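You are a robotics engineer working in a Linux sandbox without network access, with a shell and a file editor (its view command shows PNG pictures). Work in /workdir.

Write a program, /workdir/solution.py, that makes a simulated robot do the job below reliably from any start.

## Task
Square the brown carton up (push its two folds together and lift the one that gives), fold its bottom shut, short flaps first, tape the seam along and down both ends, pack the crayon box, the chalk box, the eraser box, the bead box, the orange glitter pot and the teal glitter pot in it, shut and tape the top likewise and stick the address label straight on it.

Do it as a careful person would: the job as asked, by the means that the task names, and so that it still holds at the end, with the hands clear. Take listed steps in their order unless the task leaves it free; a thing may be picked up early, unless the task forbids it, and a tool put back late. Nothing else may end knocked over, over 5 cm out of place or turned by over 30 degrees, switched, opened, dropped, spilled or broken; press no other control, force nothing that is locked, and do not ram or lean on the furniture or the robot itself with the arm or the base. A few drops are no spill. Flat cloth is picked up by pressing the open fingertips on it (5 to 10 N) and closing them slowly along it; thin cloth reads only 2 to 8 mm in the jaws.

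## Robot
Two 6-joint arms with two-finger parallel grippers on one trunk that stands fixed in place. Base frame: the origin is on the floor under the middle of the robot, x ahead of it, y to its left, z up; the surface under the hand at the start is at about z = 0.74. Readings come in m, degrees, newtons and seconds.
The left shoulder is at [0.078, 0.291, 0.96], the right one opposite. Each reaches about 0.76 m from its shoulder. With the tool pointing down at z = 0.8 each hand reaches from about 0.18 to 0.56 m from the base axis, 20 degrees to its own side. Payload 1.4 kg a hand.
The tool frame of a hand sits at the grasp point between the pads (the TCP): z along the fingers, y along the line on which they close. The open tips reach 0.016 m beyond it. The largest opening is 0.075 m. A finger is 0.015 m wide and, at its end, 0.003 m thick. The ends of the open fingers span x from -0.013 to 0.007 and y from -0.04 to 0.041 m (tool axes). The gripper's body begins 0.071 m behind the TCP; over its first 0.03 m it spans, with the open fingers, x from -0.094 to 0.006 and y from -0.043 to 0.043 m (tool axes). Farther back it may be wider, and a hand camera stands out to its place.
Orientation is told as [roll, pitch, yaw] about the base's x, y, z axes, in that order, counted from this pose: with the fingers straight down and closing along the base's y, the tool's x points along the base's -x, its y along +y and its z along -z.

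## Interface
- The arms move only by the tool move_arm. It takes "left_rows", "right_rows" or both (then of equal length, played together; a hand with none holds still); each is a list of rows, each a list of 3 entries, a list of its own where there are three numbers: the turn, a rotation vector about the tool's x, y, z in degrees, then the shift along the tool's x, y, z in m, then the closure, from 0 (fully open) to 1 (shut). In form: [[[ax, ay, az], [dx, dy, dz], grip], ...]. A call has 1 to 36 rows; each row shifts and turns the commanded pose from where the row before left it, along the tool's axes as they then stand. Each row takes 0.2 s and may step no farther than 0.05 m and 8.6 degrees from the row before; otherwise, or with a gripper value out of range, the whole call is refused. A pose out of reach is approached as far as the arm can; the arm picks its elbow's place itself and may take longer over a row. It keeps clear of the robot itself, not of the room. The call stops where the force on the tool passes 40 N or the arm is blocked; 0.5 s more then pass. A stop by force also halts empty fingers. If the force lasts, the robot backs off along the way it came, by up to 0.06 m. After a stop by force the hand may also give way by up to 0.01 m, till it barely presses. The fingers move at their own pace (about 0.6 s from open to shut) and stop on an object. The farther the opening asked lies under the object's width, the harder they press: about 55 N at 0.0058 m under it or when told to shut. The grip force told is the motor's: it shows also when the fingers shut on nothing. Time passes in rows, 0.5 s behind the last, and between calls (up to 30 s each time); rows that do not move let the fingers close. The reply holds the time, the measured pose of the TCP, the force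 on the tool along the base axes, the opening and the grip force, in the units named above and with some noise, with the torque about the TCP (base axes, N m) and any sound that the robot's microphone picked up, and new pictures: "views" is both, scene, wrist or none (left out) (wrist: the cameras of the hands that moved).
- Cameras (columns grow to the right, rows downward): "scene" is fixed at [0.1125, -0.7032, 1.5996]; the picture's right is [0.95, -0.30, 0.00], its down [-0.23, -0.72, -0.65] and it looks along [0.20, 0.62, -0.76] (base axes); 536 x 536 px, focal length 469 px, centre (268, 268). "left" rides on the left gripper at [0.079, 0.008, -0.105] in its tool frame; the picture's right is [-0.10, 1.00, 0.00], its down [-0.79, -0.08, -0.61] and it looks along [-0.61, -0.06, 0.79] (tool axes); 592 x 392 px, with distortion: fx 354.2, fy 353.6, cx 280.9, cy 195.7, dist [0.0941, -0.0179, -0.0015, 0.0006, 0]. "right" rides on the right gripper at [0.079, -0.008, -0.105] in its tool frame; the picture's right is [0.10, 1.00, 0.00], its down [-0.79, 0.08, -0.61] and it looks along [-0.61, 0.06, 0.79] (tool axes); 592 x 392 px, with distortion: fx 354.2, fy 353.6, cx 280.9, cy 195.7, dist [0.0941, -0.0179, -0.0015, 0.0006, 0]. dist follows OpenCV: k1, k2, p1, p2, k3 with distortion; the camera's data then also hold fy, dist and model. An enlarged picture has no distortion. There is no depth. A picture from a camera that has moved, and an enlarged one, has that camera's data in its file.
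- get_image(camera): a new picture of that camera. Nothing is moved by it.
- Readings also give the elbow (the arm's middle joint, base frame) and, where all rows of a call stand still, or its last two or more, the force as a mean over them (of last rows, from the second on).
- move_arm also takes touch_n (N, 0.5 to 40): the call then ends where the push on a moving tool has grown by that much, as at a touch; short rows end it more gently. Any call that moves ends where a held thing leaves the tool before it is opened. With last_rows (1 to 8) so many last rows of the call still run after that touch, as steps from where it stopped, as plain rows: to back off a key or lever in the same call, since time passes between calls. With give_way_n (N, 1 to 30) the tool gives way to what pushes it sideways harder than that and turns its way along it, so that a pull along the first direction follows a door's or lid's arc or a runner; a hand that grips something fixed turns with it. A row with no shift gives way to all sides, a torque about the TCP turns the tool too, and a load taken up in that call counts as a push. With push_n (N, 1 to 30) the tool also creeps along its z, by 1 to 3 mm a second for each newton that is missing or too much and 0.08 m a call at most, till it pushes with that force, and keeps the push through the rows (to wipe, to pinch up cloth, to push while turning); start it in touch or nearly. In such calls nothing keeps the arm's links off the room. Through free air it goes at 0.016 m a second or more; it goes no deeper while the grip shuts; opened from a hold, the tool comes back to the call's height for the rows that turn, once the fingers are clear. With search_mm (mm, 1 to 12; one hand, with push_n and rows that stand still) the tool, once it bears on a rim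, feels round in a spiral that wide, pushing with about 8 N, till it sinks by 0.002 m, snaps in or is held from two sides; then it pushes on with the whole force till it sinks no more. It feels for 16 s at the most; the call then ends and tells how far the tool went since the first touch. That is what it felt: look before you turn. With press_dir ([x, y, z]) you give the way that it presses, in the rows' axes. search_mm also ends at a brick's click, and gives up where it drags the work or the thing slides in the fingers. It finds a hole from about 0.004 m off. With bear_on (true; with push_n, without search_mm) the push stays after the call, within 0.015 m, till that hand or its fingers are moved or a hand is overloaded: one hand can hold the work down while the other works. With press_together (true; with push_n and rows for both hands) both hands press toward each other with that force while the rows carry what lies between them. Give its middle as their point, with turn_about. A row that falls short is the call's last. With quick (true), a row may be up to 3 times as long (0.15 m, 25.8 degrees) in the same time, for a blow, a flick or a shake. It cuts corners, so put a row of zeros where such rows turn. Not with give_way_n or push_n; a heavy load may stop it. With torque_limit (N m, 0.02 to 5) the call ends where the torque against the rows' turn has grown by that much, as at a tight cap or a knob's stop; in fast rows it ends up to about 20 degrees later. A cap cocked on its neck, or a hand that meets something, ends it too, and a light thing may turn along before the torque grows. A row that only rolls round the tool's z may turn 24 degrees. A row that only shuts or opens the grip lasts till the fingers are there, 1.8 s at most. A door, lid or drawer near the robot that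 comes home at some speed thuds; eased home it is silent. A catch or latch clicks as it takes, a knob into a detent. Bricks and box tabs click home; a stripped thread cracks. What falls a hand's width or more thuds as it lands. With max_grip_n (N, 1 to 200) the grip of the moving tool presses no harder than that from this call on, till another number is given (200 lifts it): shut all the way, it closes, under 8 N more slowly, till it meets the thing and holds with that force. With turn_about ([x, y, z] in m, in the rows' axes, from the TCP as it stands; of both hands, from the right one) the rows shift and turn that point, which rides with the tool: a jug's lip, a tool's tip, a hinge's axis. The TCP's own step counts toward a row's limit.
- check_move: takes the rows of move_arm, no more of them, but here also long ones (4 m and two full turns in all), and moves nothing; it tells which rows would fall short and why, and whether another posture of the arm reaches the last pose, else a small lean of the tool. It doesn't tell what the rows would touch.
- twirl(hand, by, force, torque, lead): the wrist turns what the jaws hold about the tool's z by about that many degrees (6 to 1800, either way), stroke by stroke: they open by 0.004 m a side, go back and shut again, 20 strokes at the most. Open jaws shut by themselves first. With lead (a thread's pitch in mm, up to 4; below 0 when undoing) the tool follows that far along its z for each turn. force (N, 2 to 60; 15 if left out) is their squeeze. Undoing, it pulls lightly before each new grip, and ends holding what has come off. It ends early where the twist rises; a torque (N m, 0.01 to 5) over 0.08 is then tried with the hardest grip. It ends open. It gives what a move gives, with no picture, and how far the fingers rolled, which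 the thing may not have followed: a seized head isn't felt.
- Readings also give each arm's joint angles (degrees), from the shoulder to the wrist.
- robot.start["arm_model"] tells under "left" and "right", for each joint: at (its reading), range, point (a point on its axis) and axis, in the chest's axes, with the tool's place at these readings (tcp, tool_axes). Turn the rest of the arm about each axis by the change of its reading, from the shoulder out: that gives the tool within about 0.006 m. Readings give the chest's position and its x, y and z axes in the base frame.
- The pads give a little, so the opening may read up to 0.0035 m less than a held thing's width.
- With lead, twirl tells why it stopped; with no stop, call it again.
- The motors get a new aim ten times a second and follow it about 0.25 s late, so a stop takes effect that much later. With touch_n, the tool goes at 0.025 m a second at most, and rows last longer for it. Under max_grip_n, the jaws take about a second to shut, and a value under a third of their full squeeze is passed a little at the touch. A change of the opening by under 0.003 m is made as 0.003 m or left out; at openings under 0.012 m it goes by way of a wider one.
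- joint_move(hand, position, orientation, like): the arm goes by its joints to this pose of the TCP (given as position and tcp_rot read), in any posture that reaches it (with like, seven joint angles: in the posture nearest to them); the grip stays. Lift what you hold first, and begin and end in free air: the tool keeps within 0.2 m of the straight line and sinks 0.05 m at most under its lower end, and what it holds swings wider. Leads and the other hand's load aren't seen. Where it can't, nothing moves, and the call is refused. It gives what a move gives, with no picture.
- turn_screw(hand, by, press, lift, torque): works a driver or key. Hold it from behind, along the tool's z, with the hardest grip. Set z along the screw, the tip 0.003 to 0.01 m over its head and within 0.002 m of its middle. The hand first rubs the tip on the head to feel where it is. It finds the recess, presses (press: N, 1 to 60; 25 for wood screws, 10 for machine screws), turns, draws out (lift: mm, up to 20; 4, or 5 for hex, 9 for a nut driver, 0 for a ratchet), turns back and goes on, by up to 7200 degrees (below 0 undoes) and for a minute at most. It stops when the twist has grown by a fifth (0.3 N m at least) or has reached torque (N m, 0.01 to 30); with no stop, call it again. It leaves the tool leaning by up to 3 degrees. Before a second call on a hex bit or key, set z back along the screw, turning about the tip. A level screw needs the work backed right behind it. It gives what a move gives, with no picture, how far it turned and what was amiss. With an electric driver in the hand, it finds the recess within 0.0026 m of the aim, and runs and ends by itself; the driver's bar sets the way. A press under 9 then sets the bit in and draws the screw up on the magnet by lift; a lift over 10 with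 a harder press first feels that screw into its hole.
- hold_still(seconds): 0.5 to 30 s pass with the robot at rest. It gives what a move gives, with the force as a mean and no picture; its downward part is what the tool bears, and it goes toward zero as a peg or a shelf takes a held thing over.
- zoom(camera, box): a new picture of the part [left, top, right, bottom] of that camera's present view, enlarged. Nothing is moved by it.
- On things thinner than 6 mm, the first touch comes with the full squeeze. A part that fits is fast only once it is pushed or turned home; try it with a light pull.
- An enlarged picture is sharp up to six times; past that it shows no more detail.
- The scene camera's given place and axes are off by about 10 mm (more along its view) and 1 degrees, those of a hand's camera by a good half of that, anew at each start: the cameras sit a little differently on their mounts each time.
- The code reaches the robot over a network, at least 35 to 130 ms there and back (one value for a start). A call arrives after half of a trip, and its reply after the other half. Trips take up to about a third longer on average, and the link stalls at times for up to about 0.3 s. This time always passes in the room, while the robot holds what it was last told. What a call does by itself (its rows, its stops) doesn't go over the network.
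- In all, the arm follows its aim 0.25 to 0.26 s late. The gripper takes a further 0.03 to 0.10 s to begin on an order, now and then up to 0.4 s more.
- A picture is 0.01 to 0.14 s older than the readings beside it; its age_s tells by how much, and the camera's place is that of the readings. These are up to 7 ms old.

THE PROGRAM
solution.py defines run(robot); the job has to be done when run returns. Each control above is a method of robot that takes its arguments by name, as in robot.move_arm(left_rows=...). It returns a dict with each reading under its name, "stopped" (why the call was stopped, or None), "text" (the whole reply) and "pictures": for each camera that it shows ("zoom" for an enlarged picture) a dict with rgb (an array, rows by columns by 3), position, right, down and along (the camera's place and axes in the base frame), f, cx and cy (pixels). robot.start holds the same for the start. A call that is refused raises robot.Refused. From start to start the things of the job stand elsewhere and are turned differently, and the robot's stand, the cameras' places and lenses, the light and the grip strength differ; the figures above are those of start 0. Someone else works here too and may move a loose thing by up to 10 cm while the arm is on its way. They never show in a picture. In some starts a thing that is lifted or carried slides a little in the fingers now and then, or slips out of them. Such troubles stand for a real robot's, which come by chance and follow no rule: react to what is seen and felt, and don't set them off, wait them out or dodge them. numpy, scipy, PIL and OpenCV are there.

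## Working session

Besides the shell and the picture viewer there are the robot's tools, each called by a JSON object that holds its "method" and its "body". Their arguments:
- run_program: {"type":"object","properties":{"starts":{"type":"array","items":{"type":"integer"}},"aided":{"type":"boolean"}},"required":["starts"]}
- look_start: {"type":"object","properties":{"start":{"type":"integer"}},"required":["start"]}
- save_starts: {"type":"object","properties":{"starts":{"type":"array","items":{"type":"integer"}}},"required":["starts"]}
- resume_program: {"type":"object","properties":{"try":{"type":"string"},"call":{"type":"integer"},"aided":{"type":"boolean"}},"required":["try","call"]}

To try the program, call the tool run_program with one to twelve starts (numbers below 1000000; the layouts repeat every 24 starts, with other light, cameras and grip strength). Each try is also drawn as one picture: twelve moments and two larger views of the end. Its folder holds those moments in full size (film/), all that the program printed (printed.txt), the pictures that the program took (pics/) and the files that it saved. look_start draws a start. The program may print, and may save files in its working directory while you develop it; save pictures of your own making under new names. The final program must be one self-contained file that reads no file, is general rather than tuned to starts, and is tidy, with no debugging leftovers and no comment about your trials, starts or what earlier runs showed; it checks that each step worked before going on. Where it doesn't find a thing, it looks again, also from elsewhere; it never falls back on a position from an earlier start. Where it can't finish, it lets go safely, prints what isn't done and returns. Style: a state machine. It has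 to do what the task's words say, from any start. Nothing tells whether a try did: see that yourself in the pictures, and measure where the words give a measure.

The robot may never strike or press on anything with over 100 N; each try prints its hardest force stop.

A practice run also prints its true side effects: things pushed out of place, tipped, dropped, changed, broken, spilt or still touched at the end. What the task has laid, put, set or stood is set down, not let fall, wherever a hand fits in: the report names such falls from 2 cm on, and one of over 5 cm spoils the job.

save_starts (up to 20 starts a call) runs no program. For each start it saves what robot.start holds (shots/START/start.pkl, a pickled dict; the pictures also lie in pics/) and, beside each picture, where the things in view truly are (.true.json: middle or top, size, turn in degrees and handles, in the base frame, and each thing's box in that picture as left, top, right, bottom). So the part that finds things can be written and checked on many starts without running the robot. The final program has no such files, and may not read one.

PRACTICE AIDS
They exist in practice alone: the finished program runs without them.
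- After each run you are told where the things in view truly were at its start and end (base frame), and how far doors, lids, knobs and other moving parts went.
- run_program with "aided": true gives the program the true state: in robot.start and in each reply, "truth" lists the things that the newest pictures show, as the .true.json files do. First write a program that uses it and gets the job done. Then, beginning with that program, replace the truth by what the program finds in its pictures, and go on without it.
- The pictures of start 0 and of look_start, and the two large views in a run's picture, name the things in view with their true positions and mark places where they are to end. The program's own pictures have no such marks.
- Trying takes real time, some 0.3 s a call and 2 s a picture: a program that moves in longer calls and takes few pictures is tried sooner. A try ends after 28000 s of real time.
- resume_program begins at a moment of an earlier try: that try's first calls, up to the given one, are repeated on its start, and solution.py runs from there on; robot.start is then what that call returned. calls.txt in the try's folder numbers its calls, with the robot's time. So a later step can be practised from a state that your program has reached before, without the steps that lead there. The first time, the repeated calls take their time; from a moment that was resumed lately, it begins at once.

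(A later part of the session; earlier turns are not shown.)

View /workdir/tmp/m.png

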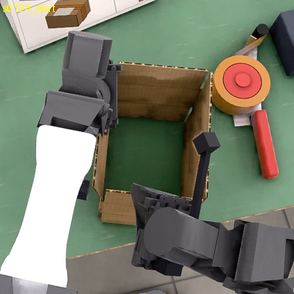

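```bash
cd /workdir && cat >> dev/flaps.py <<'E'
def flap_grip(C, side, u, skew, flip):
    F = C.flap_frame(side); return F @ Pose(vec(0, u, .055), axes(vec(0, sin(skew), -cos(skew)), y=flip * X))
def shift_carton(body, C, goal):
    mark(body, C); T = goal @ C.pose.inverse(); best = None
    for h in HANDS:
        opts = [(s, u, k, f) for s in range(4) if abs(C.upper[s]) < 20 for u in (-.03, 0, .03) for k in range(-50, 51, 10) for f in (1, -1)]
        G = [flap_grip(C, *o) for o in opts]
        e = body.easiest(h, [[drawn_back(P, .07), P, (T @ P).shifted(.012 * Z), drawn_back(T @ P, .07)] for P in G])
        k = (np.minimum(e, 12) - [.05 * abs(o[2]) + 30 * abs(o[1]) for o in opts]).argmax(); log(h, opts[k], round(e[k]))
        if best is None or e[k] > best[0]: best = (e[k], h, G[k])
    _, h, P = best; Q = T @ P
    body.approach(h, P, closure(.04), .07); body.move(**{h: [P, 1, 1, 1, 1]}, speed=.1)
    body.move(**{h: [P.shifted(.015 * Z), Q.shifted(.015 * Z), Q.shifted(-.003 * Z)] + [closure(.04)] * 3 + [drawn_back(Q, .07)]}, speed=.1)
    return h
E
cat dev/flaps.py > dev/e35.py; cat >> dev/e35.py <<'E'
def experiment(job, body, state):
    P=body.left.pose; body.left.lead=np.zeros(6); body.move(left=[P,closure(.04),closure(.04),closure(.04),drawn_back(P,.07)],speed=.1)
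    C=upright(true_carton(standing(.43,0,-20),'start')); mark(body,C); body.park('right','left')
    G=level(.48,.03,C.pose.p[2],-55); h=shift_carton(body,C,G)
    C=upright(true_carton(C._replace(pose=G),'put')); job.C=C; mark(body,C); body.park(h); checkpoint('put')
    fold_shorts(body,C); C=upright(true_carton(C,'shorts')); job.C=C; mark(body,C); body.park('right'); checkpoint('shorts')
    def dbg(t): arms(t); true_carton(C,t)
    fold_longs(body,C,dbg); job.C=upright(true_carton(C,'done')); checkpoint('longs')
E
dev/b.sh dev/e35.py runs/041_start14/ck_0123_off.pkl
```

```text
resume: runs/041_start14/ck_0123_off.pkl
```

{"method": "resume_program", "body": {"try": "041_start14", "call": 123, "aided": true}}

```text
start 14: the program ran to its end; ended at 261 s after 28 calls; force stops 0; side effects: mailing front bottom is still touched; picture: runs/047_start14/film.png
truly, at the start (base frame, m): brown carton middle [0.458, 0.111, 0.742], turned -97.0 degrees; crayon box middle [0.397, 0.357, 0.75], turned -139.0 degrees; brown carton inside top [0.419, 0.116, 0.818], turned -97.0 degrees; chalk box middle [0.515, 0.395, 0.752], turned -133.0 degrees; eraser box middle [0.652, 0.281, 0.754], turned -88.0 degrees; bead box middle [0.668, 0.488, 0.755], turned 157.0 degrees; orange glitter pot middle [0.612, 0.379, 0.761], turned -89.0 degrees; teal glitter pot middle [0.458, 0.507, 0.761], turned 27.0 degrees; address label middle [0.58, -0.406, 0.815], turned -89.0 degrees; brown carton back bottom flap middle [0.357, -0.027, 0.751], turned to 0.0 degrees (shut 90.0, open 0.0); brown carton back wall middle [0.44, -0.037, 0.751], turned to 178.0 degrees (shut 90.0, open 0.0); brown carton front bottom flap middle [0.375, 0.122, 0.742], turned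 to 0.0 degrees (shut 90.0, open 0.0); brown carton left bottom flap middle [0.383, 0.151, 0.748], turned to 0.0 degrees (shut 90.0, open 0.0); brown carton left wall middle [0.462, 0.141, 0.748], turned to 2.0 degrees (shut 90.0, open 0.0); brown carton back top flap middle [0.523, -0.048, 0.751], turned to 0.0 degrees (shut 90.0, open 0.0); brown carton front top flap middle [0.542, 0.101, 0.742], turned to 0.0 degrees (shut 90.0, open 0.0)
truly, at the end (base frame, m): brown carton middle [0.361, 0.087, 0.861], turned -24.0 degrees; crayon box middle [0.397, 0.357, 0.75], turned -139.0 degrees; brown carton inside top [0.392, 0.156, 0.902], turned -24.0 degrees; chalk box middle [0.515, 0.395, 0.752], turned -133.0 degrees; eraser box middle [0.652, 0.281, 0.754], turned -88.0 degrees; bead box middle [0.668, 0.488, 0.755], turned 157.0 degrees; orange glitter pot middle [0.612, 0.379, 0.761], turned -89.0 degrees; teal glitter pot middle [0.458, 0.507, 0.761], turned 27.0 degrees; address label middle [0.58, -0.406, 0.815], turned -89.0 degrees; brown carton front bottom flap middle [0.36, 0.085, 0.945], turned to -1.4 degrees (shut 90.0, open 0.0); brown carton left bottom flap middle [0.318, 0.184, 0.942], turned to -0.1 degrees (shut 90.0, open 0.0); brown carton left wall middle [0.318, 0.185, 0.863], turned to 68.6 degrees (shut 90.0, open 0.0); brown carton back bottom flap middle [0.472, 0.202, 0.947], turned to -12.1 degrees (shut 90.0, open 0.0); brown carton right bottom flap middle [0.511, 0.096, 0.942], turned to 1.3 degrees (shut 90.0, open 0.0); brown carton back wall middle [0.47, 0.196, 0.864], turned to 111.4 degrees (shut 90.0, open 0.0); brown carton front top flap middle [0.362, 0.089, 0.778], turned to 1.0 degrees (shut 90.0, open 0.0)
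truly, parts that move: brown carton back bottom flap turns from 90 (shut) to 0 (open) degrees: 0 at the start, -28.4 to 0 on the way, -12.1 at the end; brown carton back wall turns from 90 (shut) to 0 (open) degrees: 178 at the start, 89.8 to 178 on the way, 111.4 at the end; brown carton front bottom flap turns from 90 (shut) to 0 (open) degrees: 0 at the start, -3.2 to 0 on the way, -1.4 at the end; brown carton left bottom flap turns from 90 (shut) to 0 (open) degrees: 0 at the start, -0.1 to 4.8 on the way, -0.1 at the end; brown carton left wall turns from 90 (shut) to 0 (open) degrees: 2 at the start, 2 to 90.2 on the way, 68.6 at the end; brown carton back top flap turns from 90 (shut) to 0 (open) degrees: 0 at the start, 0 to 0 on the way, 0 at the end; brown carton front top flap turns from 90 (shut) to 0 (open) degrees: 0 at the start, 0 to 1 on the way, 1 at the end; brown carton right bottom flap turns from 90 (shut) to 0 (open) degrees: -0 at the start, -0 to 3.1 on the way, 1.3 at the end
failed: ", line 706, in travel
    raise Trouble(f"the {hand} arm cannot reach")
<run_path>.Trouble: the right arm cannot reach
```

```bash
cd /workdir && dev/l.sh 4 0.55
```

```text
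/workdir/runs/047_start14
   #125 start  Kb:-10 Fb:0 Lb:1 Rb:0 Kw:90 Lw:90 Rw:90 in (433,-10,901) -19.0 F (407,-82,861) tilt 90
    tube (433,-10,861) yaw -19 axis (0,0,-100) th 90 n8 res 0.4
left (2, 0, -30, 1) 20
right (0, 0, 40, -1) 39
   #134 put  Kb:-10 Fb:0 Lb:1 Rb:0 Lt:-1 Kw:95 Lw:85 in (484,38,901) -50.0 F (425,-11,861) tilt 90
    tube (488,33,861) yaw -51 axis (0,0,-100) th 85 n8 res 0.6
== put #135 t225 wall 27
room 5.9998901057419545
#143 t244 shorts l (464,64,931) e(15,-9,47) r(-4,-5,1) f(7,-5,-17) w0 | r (522,-20,862) e(-4,-13,-22) r(-2,3,-1) f(2,2,-3) w0
   #145 shorts  Kb:-19 Fb:-2 Lb:2 Rb:1 Kw:111 Lw:69 Rw:69 in (417,82,933) -34.0 F (375,38,871) tilt 71
    tube (438,78,890) yaw -34 axis (4,36,-93) th 69 n8 res 0.8
== shorts #146 t252 wall 56
90 (-39,11,17,40,49) left 14
-90 (-19,16,17,17,14) left 14
Traceback (most recent call last):
  File "solution.py", line 1149, in run
    experiment(job, job.body, state)
    ~~~~~~~~~~^^^^^^^^^^^^^^^^^^^^^^
  File "solution.py", line 1249, in experiment
    fold_longs(body,C,dbg); job.C=upright(true_carton(C,'done')); checkpoint('longs')
    ~~~~~~~~~~^^^^^^^^^^^^
  File "solution.py", line 1216, in fold_longs
    body.approach('right', W[0], 0, .03); body.move(right=[W[0], (W[1], -2.5 * Z)], speed=.07); dbg('both')
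    ~~~~~~~~~~~~~^^^^^^^^^^^^^^^^^^^^^^^
  File "solution.py", line 720, in approach
    if self.travel(hand, drawn_back(pose, back), grip):
       ~~~~~~~~~~~^^^^^^^^^^^^^^^^^^^^^^^^^^^^^^^^^^^^
  File "solution.py", line 706, in travel
    raise Trouble(f"the {hand} arm cannot reach")
<run_path>.Trouble: the right arm cannot reach

end #151 t260 wall 63
```

View /workdir/tmp/m.png

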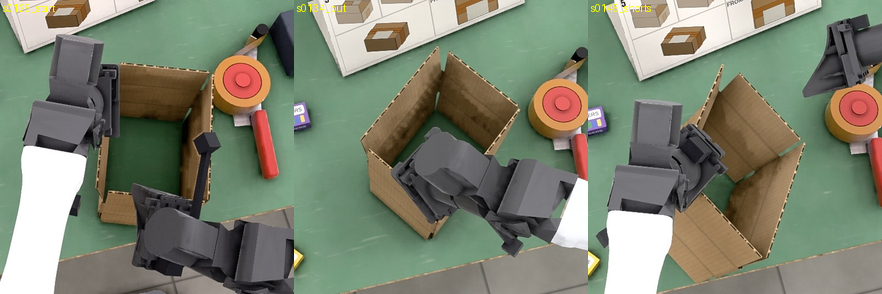

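```bash
cd /workdir/runs/047_start14 && ls film && sed -n 134,146p calls.txt | cut -c1-120; python3 /workdir/dev/mont.py /workdir/tmp/m.png 3 0.75 film/06* film/07* film/08* film/09* film/10*
```

```text
00_191s.png
01_204s.png
02_204s.png
03_219s.png
04_219s.png
05_231s.png
06_231s.png
07_244s.png
08_244s.png
09_257s.png
10_257s.png
11_261s.png
134 219.2 s zoom
135 224.7 s move_arm
136 230.0 s move_arm
137 231.0 s move_arm
138 235.0 s move_arm
139 236.1 s move_arm
140 237.1 s move_arm
141 238.1 s move_arm
142 238.9 s move_arm
143 244.0 s move_arm
144 248.1 s move_arm
145 248.2 s zoom
146 252.0 s move_arm
```

View /workdir/tmp/m.png

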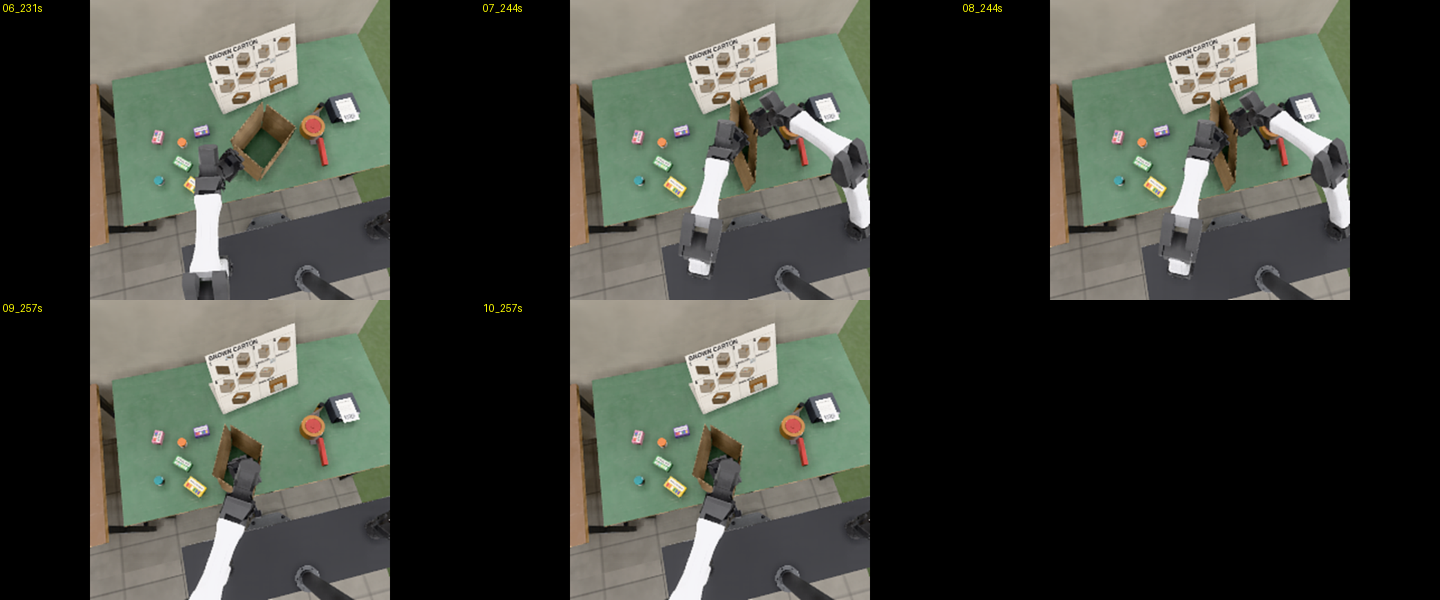

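```bash
cd /workdir
cat >> dev/flaps.py <<'E'
def grip_flap(body, h, C, side):
    opts = [(side, u, k, f) for u in (-.03, -.015, 0, .015, .03) for k in range(-50, 51, 10) for f in (1, -1)]
    G = [flap_grip(C, *o) for o in opts]
    e = body.easiest(h, [[drawn_back(P, .07), P] for P in G], [C.flap(s) for s in range(4) if s != side], width=.04, partner=body.other(h).q)
    k = (np.minimum(e, 14) - [.03 * abs(o[2]) + 60 * abs(o[1]) for o in opts]).argmax(); log(h, opts[k], round(e[k]))
    body.approach(h, G[k], closure(.04), .07); body.move(**{h: [G[k], 1, 1, 1, 1]}, speed=.1)
    return G[k]
def let_flap_go(body, h):
    P = body.arms[h].aimed; body.move(**{h: [(closure(.04), FREE)] * 3 + [drawn_back(P, .07)]}, speed=.1)
def fold_one(body, h, C, side, angles=(0, 15, 30, 45, 60, 75, 90, 105, 115), force=2.7):
    mark(body, C); st = fold_steps(C, (side,), angles)[side]
    W, room = body.orient(h, st, [body.other(h).q] * len(st)); log(h, 'room', round(room))
    body.approach(h, W[0], 1, .03)
    body.move(**{h: [W[0]] + [(P, force * min(a / 20, 1) * C.flap_frame(side, 1, a).R[:, 0]) for P, a in zip(W[1:], angles)]}, speed=.06)
    arms('folded'); true_carton(C, 'folded')
    body.move(**{h: [(P, FREE) for P in W[-2:3:-1]] + [drawn_back(W[3], .05)]}, speed=.12)
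def brace(body, h, C, side):
    H = C.hinge(side); mark(body, C)
    W, room = body.orient(h, [(H @ vec(-d, 0, -.014), [C.flap(s) for s in range(4)], [C.wall(side)]) for d in (.03, .008)], [body.other(h).q] * 2); log(h, 'brace', round(room))
    body.approach(h, W[0], 1, .03); body.move(**{h: [W[0], W[1], 1.5 * H.R[:, 0]]}, speed=.06); return W
E
cat dev/flaps.py > dev/e36.py; cat >> dev/e36.py <<'E'
def experiment(job, body, state):
    C=job.C; grip_flap(body,'right',C,FAR); C=upright(true_carton(C,'gripped'))
    fold_one(body,'left',C,NEAR); let_flap_go(body,'right'); C=upright(true_carton(C,'near'))
    W=brace(body,'left',C,NEAR); fold_one(body,'right',C,FAR); body.move(left=[(W[0],FREE),drawn_back(W[0],.04)])
    C=upright(true_carton(C,'shorts')); job.C=C; mark(body,C); body.park('right'); checkpoint('shorts')
    def dbg(t): arms(t); true_carton(C,t)
    fold_longs(body,C,dbg); job.C=upright(true_carton(C,'done')); checkpoint('longs')
E
dev/b.sh dev/e36.py runs/047_start14/ck_0135_put.pkl
```

```text
resume: runs/047_start14/ck_0135_put.pkl
```

{"method": "resume_program", "body": {"try": "047_start14", "call": 135, "aided": true}}

```text
start 14: the program ran to its end; ended at 292 s after 34 calls; force stops 0; side effects: mailing left bottom is still touched; picture: runs/048_start14/film.png
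truly, at the start (base frame, m): brown carton middle [0.458, 0.111, 0.742], turned -97.0 degrees; crayon box middle [0.397, 0.357, 0.75], turned -139.0 degrees; brown carton inside top [0.419, 0.116, 0.818], turned -97.0 degrees; chalk box middle [0.515, 0.395, 0.752], turned -133.0 degrees; eraser box middle [0.652, 0.281, 0.754], turned -88.0 degrees; bead box middle [0.668, 0.488, 0.755], turned 157.0 degrees; orange glitter pot middle [0.612, 0.379, 0.761], turned -89.0 degrees; teal glitter pot middle [0.458, 0.507, 0.761], turned 27.0 degrees; address label middle [0.58, -0.406, 0.815], turned -89.0 degrees; brown carton back bottom flap middle [0.357, -0.027, 0.751], turned to 0.0 degrees (shut 90.0, open 0.0); brown carton back wall middle [0.44, -0.037, 0.751], turned to 178.0 degrees (shut 90.0, open 0.0); brown carton front bottom flap middle [0.375, 0.122, 0.742], turned to 0.0 degrees (shut 90.0, open 0.0); brown carton left bottom flap middle [0.383, 0.151, 0.748], turned to 0.0 degrees (shut 90.0, open 0.0); brown carton left wall middle [0.462, 0.141, 0.748], turned to 2.0 degrees (shut 90.0, open 0.0); brown carton back top flap middle [0.523, -0.048, 0.751], turned to 0.0 degrees (shut 90.0, open 0.0); brown carton front top flap middle [0.542, 0.101, 0.742], turned to 0.0 degrees (shut 90.0, open 0.0)
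truly, at the end (base frame, m): brown carton middle [0.42, -0.028, 0.861], turned 5.0 degrees; crayon box middle [0.397, 0.357, 0.75], turned -139.0 degrees; brown carton inside top [0.413, 0.049, 0.901], turned 5.0 degrees; chalk box middle [0.515, 0.395, 0.752], turned -133.0 degrees; eraser box middle [0.652, 0.281, 0.754], turned -88.0 degrees; bead box middle [0.668, 0.488, 0.755], turned 157.0 degrees; orange glitter pot middle [0.612, 0.379, 0.761], turned -89.0 degrees; teal glitter pot middle [0.458, 0.507, 0.761], turned 27.0 degrees; address label middle [0.58, -0.406, 0.815], turned -89.0 degrees; brown carton front bottom flap middle [0.42, -0.033, 0.944], turned to -7.8 degrees (shut 90.0, open 0.0); brown carton left bottom flap middle [0.352, 0.031, 0.938], turned to 23.0 degrees (shut 90.0, open 0.0); brown carton left wall middle [0.338, 0.037, 0.861], turned to 65.9 degrees (shut 90.0, open 0.0); brown carton back bottom flap middle [0.467, 0.127, 0.944], turned to -15.0 degrees (shut 90.0, open 0.0); brown carton right bottom flap middle [0.549, 0.054, 0.941], turned to 1.4 degrees (shut 90.0, open 0.0); brown carton back wall middle [0.468, 0.118, 0.861], turned to 114.1 degrees (shut 90.0, open 0.0); brown carton right wall middle [0.55, 0.054, 0.861], turned to 65.9 degrees (shut 90.0, open 0.0)
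truly, parts that move: brown carton back bottom flap turns from 90 (shut) to 0 (open) degrees: 0 at the start, -33.4 to 0 on the way, -15 at the end; brown carton back wall turns from 90 (shut) to 0 (open) degrees: 178 at the start, 89.8 to 178 on the way, 114.1 at the end; brown carton front bottom flap turns from 90 (shut) to 0 (open) degrees: 0 at the start, -7.8 to 0 on the way, -7.8 at the end; brown carton left bottom flap turns from 90 (shut) to 0 (open) degrees: 0 at the start, -6.4 to 23 on the way, 23 at the end; brown carton left wall turns from 90 (shut) to 0 (open) degrees: 2 at the start, 2 to 90.2 on the way, 65.9 at the end; brown carton back top flap turns from 90 (shut) to 0 (open) degrees: 0 at the start, 0 to 1.3 on the way, 1.3 at the end; brown carton front top flap turns from 90 (shut) to 0 (open) degrees: 0 at the start, 0 to 0 on the way, 0 at the end; brown carton right bottom flap turns from 90 (shut) to 0 (open) degrees: -0 at the start, -4.3 to 10.1 on the way, 1.4 at the end
failed: ", line 706, in travel
    raise Trouble(f"the {hand} arm cannot reach")
<run_path>.Trouble: the right arm cannot reach
```

```bash
cd /workdir && dev/l.sh 5 0.5
```

```text
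/workdir/runs/048_start14
right (1, 0, -40, 1) 35
   #141 gripped  Kb:-10 Fb:0 Lb:1 Rb:-0 Rt:1 Kw:96 Rw:84 in (488,34,901) -50.0 F (429,-15,861) tilt 90
    tube (493,28,861) yaw -50 axis (0,0,-100) th 84 n8 res 0.6
left room 14
#146 t247 folded l (466,66,922) e(13,-1,38) r(-3,-4,2) f(7,-6,-17) w0 | r (569,-54,949) e(3,-11,1) r(-2,-1,-3) f(1,2,-1) w2
   #147 folded  Kb:-33 Fb:-0 Lb:5 Rb:2 Kw:120 Lw:60 Rw:60 in (448,17,901) -29.0 F (411,-50,861) tilt 90
    tube (476,-10,861) yaw -29 axis (0,0,-100) th 60 n8 res 1.4
   #150 near  Kb:-19 Fb:-1 Lb:-1 Rb:-1 Kw:105 Lw:75 Rw:75 in (438,51,927) -34.0 F (397,4,867) tilt 73
    tube (455,50,886) yaw -34 axis (8,30,-95) th 75 n8 res 0.8
left brace 13
right room 11
#159 t271 folded l (365,113,920) e(3,-4,5) r(0,-1,0) f(2,-1,0) w0 | r (532,22,969) e(22,-7,60) r(2,-9,-2) f(2,1,-8) w0
   #160 folded  Kb:-15 Fb:-1 Lb:0 Rb:-4 Kw:136 Lw:44 Rw:44 in (372,84,903) 8.0 F (383,8,863) tilt 89
    tube (429,69,863) yaw 8 axis (-1,1,-100) th 44 n8 res 1.8
   #163 shorts  Kb:-15 Fb:-1 Lb:0 Rb:2 Kw:115 Lw:65 Rw:65 in (412,63,901) 5.0 F (419,-14,861) tilt 90
    tube (443,59,861) yaw 5 axis (0,0,-100) th 65 n8 res 1.0
== shorts #164 t282 wall 85
90 (-92,-60,-55,-39,-40) left 11
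-90 (-35,-22,-20,-21,-31) left 13
Traceback (most recent call last):
  File "solution.py", line 1149, in run
    experiment(job, job.body, state)
    ~~~~~~~~~~^^^^^^^^^^^^^^^^^^^^^^
  File "solution.py", line 1268, in experiment
    fold_longs(body,C,dbg); job.C=upright(true_carton(C,'done')); checkpoint('longs')
    ~~~~~~~~~~^^^^^^^^^^^^
  File "solution.py", line 1216, in fold_longs
    body.approach('right', W[0], 0, .03); body.move(right=[W[0], (W[1], -2.5 * Z)], speed=.07); dbg('both')
    ~~~~~~~~~~~~~^^^^^^^^^^^^^^^^^^^^^^^
  File "solution.py", line 720, in approach
    if self.travel(hand, drawn_back(pose, back), grip):
       ~~~~~~~~~~~^^^^^^^^^^^^^^^^^^^^^^^^^^^^^^^^^^^^
  File "solution.py", line 706, in travel
    raise Trouble(f"the {hand} arm cannot reach")
<run_path>.Trouble: the right arm cannot reach

end #169 t292 wall 94
```

View /workdir/tmp/m.png

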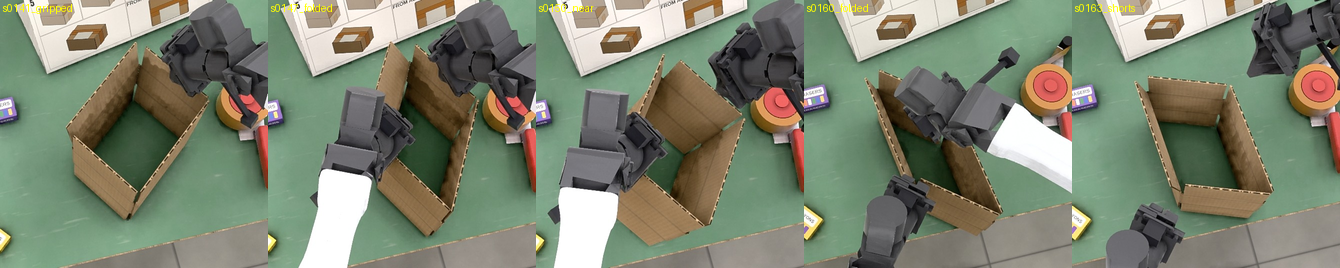

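```bash
cd /workdir; grep -v tube runs/042_start14/log.txt | cut -c1-200 | sed -n 3,20p
cat dev/flaps.py > dev/e37.py; cat >> dev/e37.py <<'E'
def experiment(job, body, state):
    C=job.C; grip_flap(body,'right',C,FAR); C=upright(true_carton(C,'gripped')); job.C=C; checkpoint('gripped')
    angles=(0,15,30,45,60,75,90,105,115)
    mark(body, C); st = fold_steps(C, (NEAR,), angles)[NEAR]
    W, room = body.orient('left', st, [body.right.q] * len(st)); H=C.hinge(NEAR)
    for P in W[:5]: log(ints(1000*H.local(P@TIP)), 'z',ints(100*H.R.T@P.R[:,2]),'x',ints(100*H.R.T@P.R[:,0]))
    body.approach('left', W[0], 1, .03); body.move(left=W[0])
    for k,P in enumerate([W[1].shifted(-.008*H.R[:,0]),W[1],W[1].toward(W[2],.5),W[2],W[2].toward(W[3],.5),W[3]]):
        body.move(left=(P,min(k*.7,2.7)*H.R[:,0]),speed=.03); arms(k); D=true_carton(C,k,.18); log('   tip on flap',ints(1000*D.flap_frame(NEAR).local(body.left.tip)))
E
dev/b.sh dev/e37.py runs/047_start14/ck_0135_put.pkl
```

```text
== put #126 t195 wall 5
room 9.018661404818147
  #127 t201 move_arm !!  left hand out of reach, approached as far as the arm can: row 13 (row 13: the arm would meet the other arm; short by 0.038 m and 6.0 degrees)
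#132 t212 ready l (246,54,960) e(1,0,1) r(0,-1,0) f(-2,1,-1) w0 | r (493,-58,959) e(1,0,1) r(0,0,0) f(2,1,0) w0
#133 t214 0 l (269,47,954) e(1,3,-5) r(1,0,0) f(0,-1,0) w0 | r (472,-47,956) e(3,1,-3) r(0,0,-1) f(-2,0,0) w0
   #134 0  Kb:-10 Fb:0 Lb:2 Rb:2 Kw:90 Lw:90 Rw:90 in (370,-3,901) -24.0 F (339,-73,861) tilt 90
#135 t215 15 l (276,44,949) e(-4,6,-9) r(3,1,0) f(5,-4,-3) w0 | r (461,-45,952) e(5,-4,-6) r(1,0,0) f(-4,2,-3) w0
   #136 15  Kb:-10 Fb:0 Lb:12 Rb:13 Kw:91 Lw:89 Rw:89 in (369,-3,901) -24.0 F (338,-73,861) tilt 90
#137 t216 30 l (284,45,938) e(-9,12,-15) r(4,3,-1) f(5,-4,-2) w0 | r (460,-39,949) e(16,-3,-4) r(1,-3,0) f(-5,2,-3) w0
   #138 30  Kb:-10 Fb:0 Lb:24 Rb:18 Kw:91 Lw:89 Rw:89 in (369,-3,901) -24.0 F (338,-73,861) tilt 90
#139 t218 60 l (305,31,927) e(-8,8,-7) r(2,2,-1) f(2,-2,-4) w0 | r (433,-30,933) e(9,-3,-1) r(0,-1,-1) f(-2,2,-4) w0
   #140 60  Kb:-10 Fb:-1 Lb:54 Rb:62 Kw:94 Lw:86 Rw:86 in (370,-2,901) -24.0 F (339,-72,861) tilt 90
#141 t220 90 l (314,26,912) e(-7,7,5) r(1,2,-1) f(5,-5,-11) w0 | r (425,-25,913) e(10,-2,6) r(0,-2,-2) f(-2,1,-4) w0
   #142 90  Kb:-10 Fb:-2 Lb:90 Rb:86 Kw:93 Lw:87 Rw:87 in (374,-5,901) -24.0 F (343,-75,861) tilt 90
#143 t222 120 l (323,15,887) e(7,-7,8) r(-1,-1,0) f(-1,-2,-9) w0 | r (419,-25,878) e(-1,0,-2) r(0,0,0) f(2,-1,-2) w0
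   #144 120  Kb:-10 Fb:-2 Lb:117 Rb:123 Kw:93 Lw:87 Rw:87 in (374,-5,901) -24.0 F (343,-75,861) tilt 90
== over #144 t222 wall 33
Traceback (most recent call last):
resume: runs/047_start14/ck_0135_put.pkl
```

{"method": "resume_program", "body": {"try": "047_start14", "call": 135, "aided": true}}

```text
start 14: the program ran to its end; ended at 250 s after 23 calls; force stops 0; side effects: mailing right bottom is still touched; picture: runs/049_start14/film.png
truly, at the start (base frame, m): brown carton middle [0.458, 0.111, 0.742], turned -97.0 degrees; crayon box middle [0.397, 0.357, 0.75], turned -139.0 degrees; brown carton inside top [0.419, 0.116, 0.818], turned -97.0 degrees; chalk box middle [0.515, 0.395, 0.752], turned -133.0 degrees; eraser box middle [0.652, 0.281, 0.754], turned -88.0 degrees; bead box middle [0.668, 0.488, 0.755], turned 157.0 degrees; orange glitter pot middle [0.612, 0.379, 0.761], turned -89.0 degrees; teal glitter pot middle [0.458, 0.507, 0.761], turned 27.0 degrees; address label middle [0.58, -0.406, 0.815], turned -89.0 degrees; brown carton back bottom flap middle [0.357, -0.027, 0.751], turned to 0.0 degrees (shut 90.0, open 0.0); brown carton back wall middle [0.44, -0.037, 0.751], turned to 178.0 degrees (shut 90.0, open 0.0); brown carton front bottom flap middle [0.375, 0.122, 0.742], turned to 0.0 degrees (shut 90.0, open 0.0); brown carton left bottom flap middle [0.383, 0.151, 0.748], turned to 0.0 degrees (shut 90.0, open 0.0); brown carton left wall middle [0.462, 0.141, 0.748], turned to 2.0 degrees (shut 90.0, open 0.0); brown carton back top flap middle [0.523, -0.048, 0.751], turned to 0.0 degrees (shut 90.0, open 0.0); brown carton front top flap middle [0.542, 0.101, 0.742], turned to 0.0 degrees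 (shut 90.0, open 0.0)
truly, at the end (base frame, m): brown carton middle [0.41, -0.045, 0.861], turned -29.0 degrees; crayon box middle [0.397, 0.357, 0.75], turned -139.0 degrees; brown carton inside top [0.447, 0.021, 0.902], turned -29.0 degrees; chalk box middle [0.515, 0.395, 0.752], turned -133.0 degrees; eraser box middle [0.652, 0.281, 0.754], turned -88.0 degrees; bead box middle [0.668, 0.488, 0.755], turned 157.0 degrees; orange glitter pot middle [0.612, 0.379, 0.761], turned -89.0 degrees; teal glitter pot middle [0.458, 0.507, 0.761], turned 27.0 degrees; address label middle [0.58, -0.406, 0.815], turned -89.0 degrees; brown carton right bottom flap middle [0.566, -0.056, 0.942], turned to 1.3 degrees (shut 90.0, open 0.0); brown carton left bottom flap middle [0.382, 0.048, 0.942], turned to 1.7 degrees (shut 90.0, open 0.0); brown carton right wall middle [0.567, -0.056, 0.862], turned to 61.9 degrees (shut 90.0, open 0.0); brown carton back bottom flap middle [0.541, 0.045, 0.946], turned to -10.3 degrees (shut 90.0, open 0.0); brown carton left wall middle [0.381, 0.05, 0.862], turned to 61.9 degrees (shut 90.0, open 0.0); brown carton back wall middle [0.538, 0.039, 0.862], turned to 118.1 degrees (shut 90.0, open 0.0); brown carton front bottom flap middle [0.41, -0.046, 0.945], turned to -0.4 degrees (shut 90.0, open 0.0)
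truly, parts that move: brown carton back bottom flap turns from 90 (shut) to 0 (open) degrees: 0 at the start, -10.4 to 0 on the way, -10.3 at the end; brown carton back wall turns from 90 (shut) to 0 (open) degrees: 178 at the start, 94.6 to 178 on the way, 118.1 at the end; brown carton front bottom flap turns from 90 (shut) to 0 (open) degrees: 0 at the start, -0.4 to 0 on the way, -0.4 at the end; brown carton left bottom flap turns from 90 (shut) to 0 (open) degrees: 0 at the start, 0 to 5.2 on the way, 1.7 at the end; brown carton left wall turns from 90 (shut) to 0 (open) degrees: 2 at the start, 2 to 85.4 on the way, 61.9 at the end; brown carton back top flap turns from 90 (shut) to 0 (open) degrees: 0 at the start, 0 to 1 on the way, 1 at the end; brown carton front top flap turns from 90 (shut) to 0 (open) degrees: 0 at the start, 0 to 0 on the way, 0 at the end; brown carton right bottom flap turns from 90 (shut) to 0 (open) degrees: 0 at the start, -0.1 to 1.3 on the way, 1.3 at the end
```

```bash
cd /workdir && dev/l.sh 3 0.7 _0 _1 _2 _3 _4 _5
```

```text
/workdir/runs/049_start14
right (1, 0, -40, 1) 35
   #141 gripped  Kb:-10 Fb:0 Lb:1 Rb:-0 Rt:1 Kw:96 Rw:84 in (488,35,901) -50.0 F (429,-15,861) tilt 90
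    tube (492,28,861) yaw -50 axis (0,0,-100) th 84 n8 res 0.6
== gripped #141 t235 wall 9
(-29,0,55) z (74,-5,-67) x (-67,5,-74)
(-4,0,55) z (74,-5,-67) x (-67,5,-74)
(10,0,54) z (59,-4,-81) x (-81,6,-59)
(24,0,50) z (59,-4,-81) x (-81,6,-59)
(36,0,42) z (59,-4,-81) x (-81,6,-59)
#147 t244 0 l (415,122,953) e(-2,2,-5) r(0,1,0) f(2,-2,-2) w0 | r (562,-45,950) e(-3,-3,2) r(0,1,0) f(3,2,-2) w2
   #148 0  Kb:-10 Fb:0 Lb:1 Rb:-0 Kw:97 Lw:83 Rw:83 in (488,36,901) -50.0 F (429,-14,861) tilt 90
    tube (493,29,862) yaw -50 axis (0,0,-100) th 83 n8 res 0.6
   tip on flap (-15,-1,49)
#149 t246 1 l (418,115,954) e(-3,2,-4) r(0,1,0) f(3,-2,-2) w0 | r (563,-46,950) e(-3,-3,2) r(0,0,-1) f(2,2,-2) w2
   #150 1  Kb:-10 Fb:0 Lb:1 Rb:0 Kw:97 Lw:83 Rw:83 in (488,36,901) -50.0 F (430,-14,861) tilt 90
    tube (494,29,862) yaw -50 axis (0,0,-100) th 83 n8 res 0.7
   tip on flap (-9,-2,50)
#151 t247 2 l (428,105,960) e(3,-3,2) r(-1,-1,0) f(1,-1,-3) w0 | r (565,-48,950) e(0,-5,2) r(-1,0,-1) f(2,2,-2) w2
   #152 2  Kb:-10 Fb:0 Lb:4 Rb:1 Kw:106 Lw:74 Rw:74 in (472,30,901) -41.0 F (421,-28,861) tilt 90
    tube (485,15,862) yaw -41 axis (0,0,-100) th 74 n8 res 0.9
   tip on flap (-8,31,55)
#153 t248 3 l (438,93,964) e(8,-9,7) r(-2,-2,0) f(0,0,-2) w0 | r (566,-47,951) e(0,-5,3) r(-1,0,-1) f(2,2,-2) w2
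   #154 3  Kb:-10 Fb:0 Lb:2 Rb:1 Kw:117 Lw:63 Rw:63 in (449,22,902) -30.0 F (411,-44,862) tilt 90
    tube (474,-1,862) yaw -30 axis (0,1,-100) th 63 n8 res 0.9
   tip on flap (-7,70,59)
#155 t249 4 l (439,90,963) e(6,-6,8) r(-1,-2,0) f(2,-2,-3) w0 | r (566,-48,950) e(1,-5,2) r(-1,0,-1) f(2,2,-2) w2
   #156 4  Kb:-10 Fb:-0 Lb:5 Rb:1 Kw:117 Lw:63 Rw:63 in (449,22,902) -30.0 F (411,-44,861) tilt 90
    tube (474,-1,862) yaw -30 axis (0,1,-100) th 63 n8 res 1.1
   tip on flap (-7,70,58)
#157 t250 5 l (445,83,958) e(8,-7,5) r(-1,-3,-1) f(1,-2,-2) w0 | r (566,-48,950) e(1,-6,2) r(-1,0,-1) f(2,2,-2) w2
   #158 5  Kb:-10 Fb:-0 Lb:2 Rb:1 Kw:118 Lw:62 Rw:62 in (447,21,902) -29.0 F (410,-45,861) tilt 90
    tube (474,-3,862) yaw -29 axis (0,1,-100) th 62 n8 res 1.4
   tip on flap (4,73,54)
end #158 t250 wall 36
```

View /workdir/tmp/m.png

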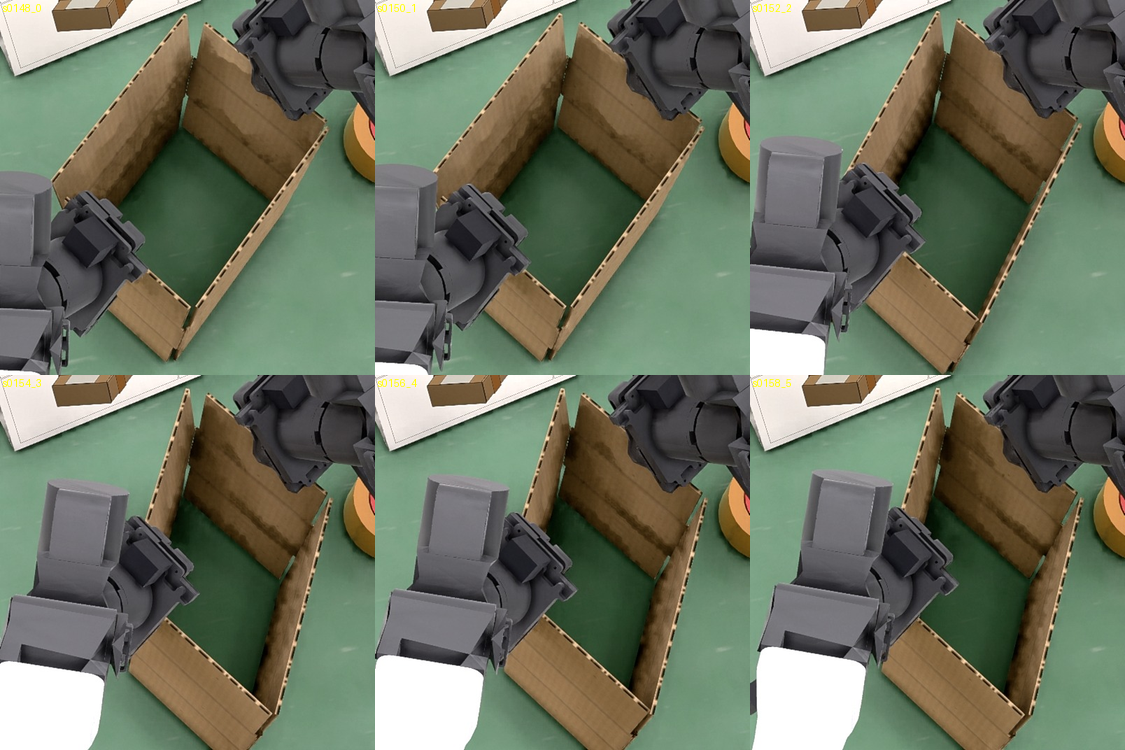

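```bash
cd /workdir
python3 - <<'E'
p='/workdir/dev/flaps.py'; s=open(p).read()
old=s[s.index("def grip_flap("):s.index("def let_flap_go")]
new='''def grip_flap(body, h, C, side, lean=52):
    opts = [(side, u, k, f) for u in (-.045, -.03, -.015, 0, .015, .03, .045) for k in range(-60, 61, 10) for f in (1, -1)]
    ways = [[drawn_back(flap_grip(C, *o), .07)] + [flap_grip(C.folded([side], a), *o) for a in np.linspace(0, lean, 5)] for o in opts]
    e = body.easiest(h, ways, [C.flap(s) for s in range(4) if s != side], width=.02, partner=body.other(h).q)
    k = (np.minimum(e, 16) - [.03 * abs(o[2]) + 60 * abs(o[1]) for o in opts]).argmax(); log(h, opts[k], round(e[k])); W = ways[k][1:]
    body.approach(h, W[0], closure(.04), .07); body.move(**{h: [W[0], 1, 1, 1, 1]}, speed=.1)
    body.move(**{h: [(P, -2 * Z) for P in W[1:]]}, speed=.05, spin=20)
'''
open(p,'w').write(s.replace(old,new))
E
cat dev/flaps.py > dev/e36.py; cat >> dev/e36.py <<'E'
def experiment(job, body, state):
    C=job.C; grip_flap(body,'right',C,FAR); arms('leaned'); C=upright(true_carton(C,'leaned')); job.C=C; checkpoint('leaned')
    fold_one(body,'left',C,NEAR); let_flap_go(body,'right'); C=upright(true_carton(C,'near')); job.C=C; checkpoint('near')
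    if C.upper[NEAR]<40: return
    W=brace(body,'left',C,NEAR); fold_one(body,'right',C,FAR); body.move(left=[(W[0],FREE),drawn_back(W[0],.04)])
    C=upright(true_carton(C,'shorts')); job.C=C; mark(body,C); body.park('right'); checkpoint('shorts')
    def dbg(t): arms(t); true_carton(C,t)
    fold_longs(body,C,dbg); job.C=upright(true_carton(C,'done')); checkpoint('longs')
E
dev/b.sh dev/e36.py runs/047_start14/ck_0135_put.pkl
```

```text
resume: runs/047_start14/ck_0135_put.pkl
```

{"method": "resume_program", "body": {"try": "047_start14", "call": 135, "aided": true}}

```text
start 14: the program ran to its end; ended at 263 s after 17 calls; force stops 0; side effects: mailing left bottom is still touched; mailing front bottom is still touched; picture: runs/050_start14/film.png
truly, at the start (base frame, m): brown carton middle [0.458, 0.111, 0.742], turned -97.0 degrees; crayon box middle [0.397, 0.357, 0.75], turned -139.0 degrees; brown carton inside top [0.419, 0.116, 0.818], turned -97.0 degrees; chalk box middle [0.515, 0.395, 0.752], turned -133.0 degrees; eraser box middle [0.652, 0.281, 0.754], turned -88.0 degrees; bead box middle [0.668, 0.488, 0.755], turned 157.0 degrees; orange glitter pot middle [0.612, 0.379, 0.761], turned -89.0 degrees; teal glitter pot middle [0.458, 0.507, 0.761], turned 27.0 degrees; address label middle [0.58, -0.406, 0.815], turned -89.0 degrees; brown carton back bottom flap middle [0.357, -0.027, 0.751], turned to 0.0 degrees (shut 90.0, open 0.0); brown carton back wall middle [0.44, -0.037, 0.751], turned to 178.0 degrees (shut 90.0, open 0.0); brown carton front bottom flap middle [0.375, 0.122, 0.742], turned to 0.0 degrees (shut 90.0, open 0.0); brown carton left bottom flap middle [0.383, 0.151, 0.748], turned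 to 0.0 degrees (shut 90.0, open 0.0); brown carton left wall middle [0.462, 0.141, 0.748], turned to 2.0 degrees (shut 90.0, open 0.0); brown carton back top flap middle [0.523, -0.048, 0.751], turned to 0.0 degrees (shut 90.0, open 0.0); brown carton front top flap middle [0.542, 0.101, 0.742], turned to 0.0 degrees (shut 90.0, open 0.0)
truly, at the end (base frame, m): brown carton middle [0.394, -0.013, 0.861], turned -47.0 degrees; crayon box middle [0.397, 0.357, 0.75], turned -139.0 degrees; chalk box middle [0.515, 0.395, 0.752], turned -133.0 degrees; eraser box middle [0.652, 0.281, 0.754], turned -88.0 degrees; bead box middle [0.668, 0.488, 0.755], turned 157.0 degrees; orange glitter pot middle [0.612, 0.379, 0.761], turned -89.0 degrees; teal glitter pot middle [0.458, 0.507, 0.761], turned 27.0 degrees; address label middle [0.58, -0.406, 0.815], turned -89.0 degrees; brown carton front bottom flap middle [0.395, -0.012, 0.945], turned to 0.6 degrees (shut 90.0, open 0.0); brown carton right bottom flap middle [0.523, -0.035, 0.936], turned to 30.1 degrees (shut 90.0, open 0.0); brown carton left bottom flap middle [0.388, 0.104, 0.941], turned to 2.1 degrees (shut 90.0, open 0.0); brown carton back bottom flap middle [0.531, 0.071, 0.945], turned to -10.2 degrees (shut 90.0, open 0.0); brown carton right wall middle [0.533, -0.051, 0.861], turned to 77.6 degrees (shut 90.0, open 0.0); brown carton left wall middle [0.388, 0.105, 0.861], turned to 77.6 degrees (shut 90.0, open 0.0); brown carton back wall middle [0.526, 0.067, 0.861], turned to 102.4 degrees (shut 90.0, open 0.0); brown carton front top flap middle [0.395, -0.012, 0.778], turned to 0.8 degrees (shut 90.0, open 0.0)
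truly, parts that move: brown carton back bottom flap turns from 90 (shut) to 0 (open) degrees: 0 at the start, -20.2 to 0 on the way, -10.2 at the end; brown carton back wall turns from 90 (shut) to 0 (open) degrees: 178 at the start, 94.6 to 178 on the way, 102.4 at the end; brown carton front bottom flap turns from 90 (shut) to 0 (open) degrees: 0 at the start, -0.1 to 0.7 on the way, 0.6 at the end; brown carton left bottom flap turns from 90 (shut) to 0 (open) degrees: 0 at the start, 0 to 2.1 on the way, 2.1 at the end; brown carton left wall turns from 90 (shut) to 0 (open) degrees: 2 at the start, 2 to 85.4 on the way, 77.6 at the end; brown carton back top flap turns from 90 (shut) to 0 (open) degrees: 0 at the start, 0 to 1 on the way, 1 at the end; brown carton front top flap turns from 90 (shut) to 0 (open) degrees: 0 at the start, -0.2 to 0.8 on the way, 0.8 at the end; brown carton right bottom flap turns from 90 (shut) to 0 (open) degrees: 0 at the start, -0.5 to 53.9 on the way, 30.1 at the end
```

```bash
cd /workdir && dev/l.sh 5 0.5
```

```text
/workdir/runs/050_start14
right (1, 0.015, -40, 1) 4
#141 t238 leaned l (242,561,933) e(0,0,-1) r(0,0,0) f(-2,0,-4) w40 | r (529,-21,933) e(-4,1,2) r(1,1,1) f(0,0,0) w2
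   #142 leaned  Kb:-10 Fb:0 Lb:1 Rb:51 Ft:-0 Rt:1 Kw:95 Rw:85 in (484,38,901) -50.0 F (428,-12,861) tilt 90
    tube (491,32,861) yaw -50 axis (0,0,-100) th 85 n9 res 0.7
== leaned #142 t238 wall 16
left room -6
#148 t254 folded l (438,90,857) e(-14,18,-26) r(4,5,2) f(-2,0,2) w0 | r (538,-46,934) e(5,-24,3) r(-3,-1,-4) f(-3,3,-2) w2
   #149 folded  Kb:-20 Fb:-0 Lb:1 Rb:54 Lt:-1 Kw:107 Lw:73 Rw:73 in (484,38,901) -50.0 F (422,-47,863) tilt 90
    tube (489,-8,863) yaw -43 axis (1,-2,-100) th 73 n9 res 0.9
   #152 near  Kb:-10 Fb:1 Lb:2 Rb:30 Ft:1 Kw:102 Lw:78 Rw:78 in (450,40,901) -47.0 F (394,-13,861) tilt 90
    tube (460,27,861) yaw -47 axis (0,0,-100) th 78 n9 res 0.8
== near #152 t263 wall 56
end #152 t263 wall 56
```

View /workdir/tmp/m.png

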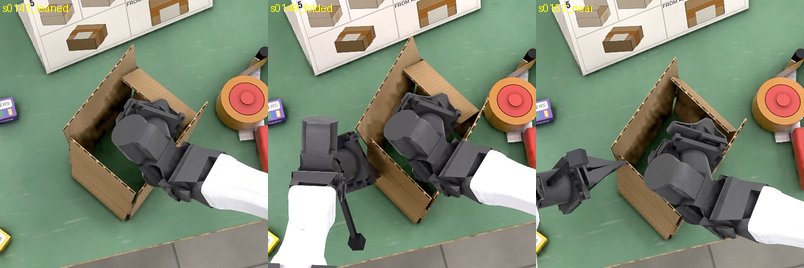

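```bash
cd /workdir
python3 - <<'E'
p='/workdir/dev/flaps.py'; s=open(p).read()
old=s[s.index("def grip_flap("):s.index("def let_flap_go")]
new='''def prefold(body, C, lean=56):
    S = C._replace(corner=90.0); S = S._replace(pose=S.pose.shifted(C.hinge(LEFT).p - S.hinge(LEFT).p)); mark(body, C)
    opts = [(NEAR, u, k, f) for u in (-.045, -.03, -.015, 0, .015, .03, .045) for k in range(-60, 61, 10) for f in (1, -1)]
    ways = [[flap_grip(S.folded([NEAR], a), *o) for a in np.linspace(0, lean, 5)] for o in opts]
    ways = [w + [drawn_back(w[-1], .05)] for w in ways]
    e = np.minimum(body.easiest('right', ways, [S.flap(s) for s in (FAR, LEFT, RIGHT)], width=.02),
                   body.easiest('right', [[drawn_back(flap_grip(C, *o), d) for d in (.07, 0)] for o in opts], [C.flap(s) for s in (FAR, LEFT, RIGHT)], width=.04))
    k = (np.minimum(e, 16) - [.03 * abs(o[2]) + 60 * abs(o[1]) for o in opts]).argmax(); log(opts[k], round(e[k])); W = ways[k]; G = flap_grip(C, *opts[k])
    H = S.hinge(LEFT); q = body.right.angles(stack(W[:5:2]))
    F, room = body.orient('left', [(H @ vec(-d, .03, -.025), [S.flap(LEFT)], [S.wall(LEFT)]) for d in (.03, .009, .009)], q); log('fence', round(room))
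    body.approach('right', G, closure(.04), .07); body.move(right=[G, 1, 1, 1, 1], speed=.1)
    body.approach('left', F[0], 1, .03); body.move(left=[F[0], F[1]], speed=.08)
    body.move(right=[W[0]] + [(P, -2 * Z) for P in W[1:5]], speed=.05, spin=20); arms('leaned'); true_carton(S, 'leaned')
    body.move([F[0], drawn_back(F[0], .05)], [(W[3], FREE), W[2]], speed=.08)
    body.move(right=[closure(.035)] * 3 + [drawn_back(W[2], .06)], speed=.1)
'''
s=s.replace(old,new)
s=s.replace("def fold_one(body, h, C, side, angles=(0, 15, 30, 45, 60, 75, 90, 105, 115), force=2.7):\n","def fold_one(body, h, C, side, force=2.7):\n    angles = np.linspace(C.upper[side], 115, 8)\n")
s=s.replace("force * min(a / 20, 1)","force * min((a - angles[0]) / 20, 1)").replace("for P in W[-2:3:-1]] + [drawn_back(W[3], .05)]","for P in W[-2:2:-1]] + [drawn_back(W[3], .05)]")
open(p,'w').write(s)
E
cat dev/flaps.py > dev/e36.py; cat >> dev/e36.py <<'E'
def experiment(job, body, state):
    C=job.C
    def step(tag):
        C=job.C=upright(true_carton(job.C,tag)); mark(body,C); checkpoint(tag); return C
    if state=='put': prefold(body,C); C=step('pre'); state='pre'
    for h,side,was,tag in (('left',NEAR,'pre','near'),('right',FAR,'near','shorts')):
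        if state!=was: continue
        o=body.other(h).hand; W=brace(body,o,C,1-side); fold_one(body,h,C,side); body.move(**{o:[(W[0],FREE),drawn_back(W[0],.04)]}); C=step(tag); state=tag
        if C.upper[side]<40: return
    def dbg(t): arms(t); true_carton(C,t)
    body.park('right'); fold_longs(body,C,dbg); step('longs')
E
dev/b.sh dev/e36.py runs/047_start14/ck_0135_put.pkl
```

```text
resume: runs/047_start14/ck_0135_put.pkl
```

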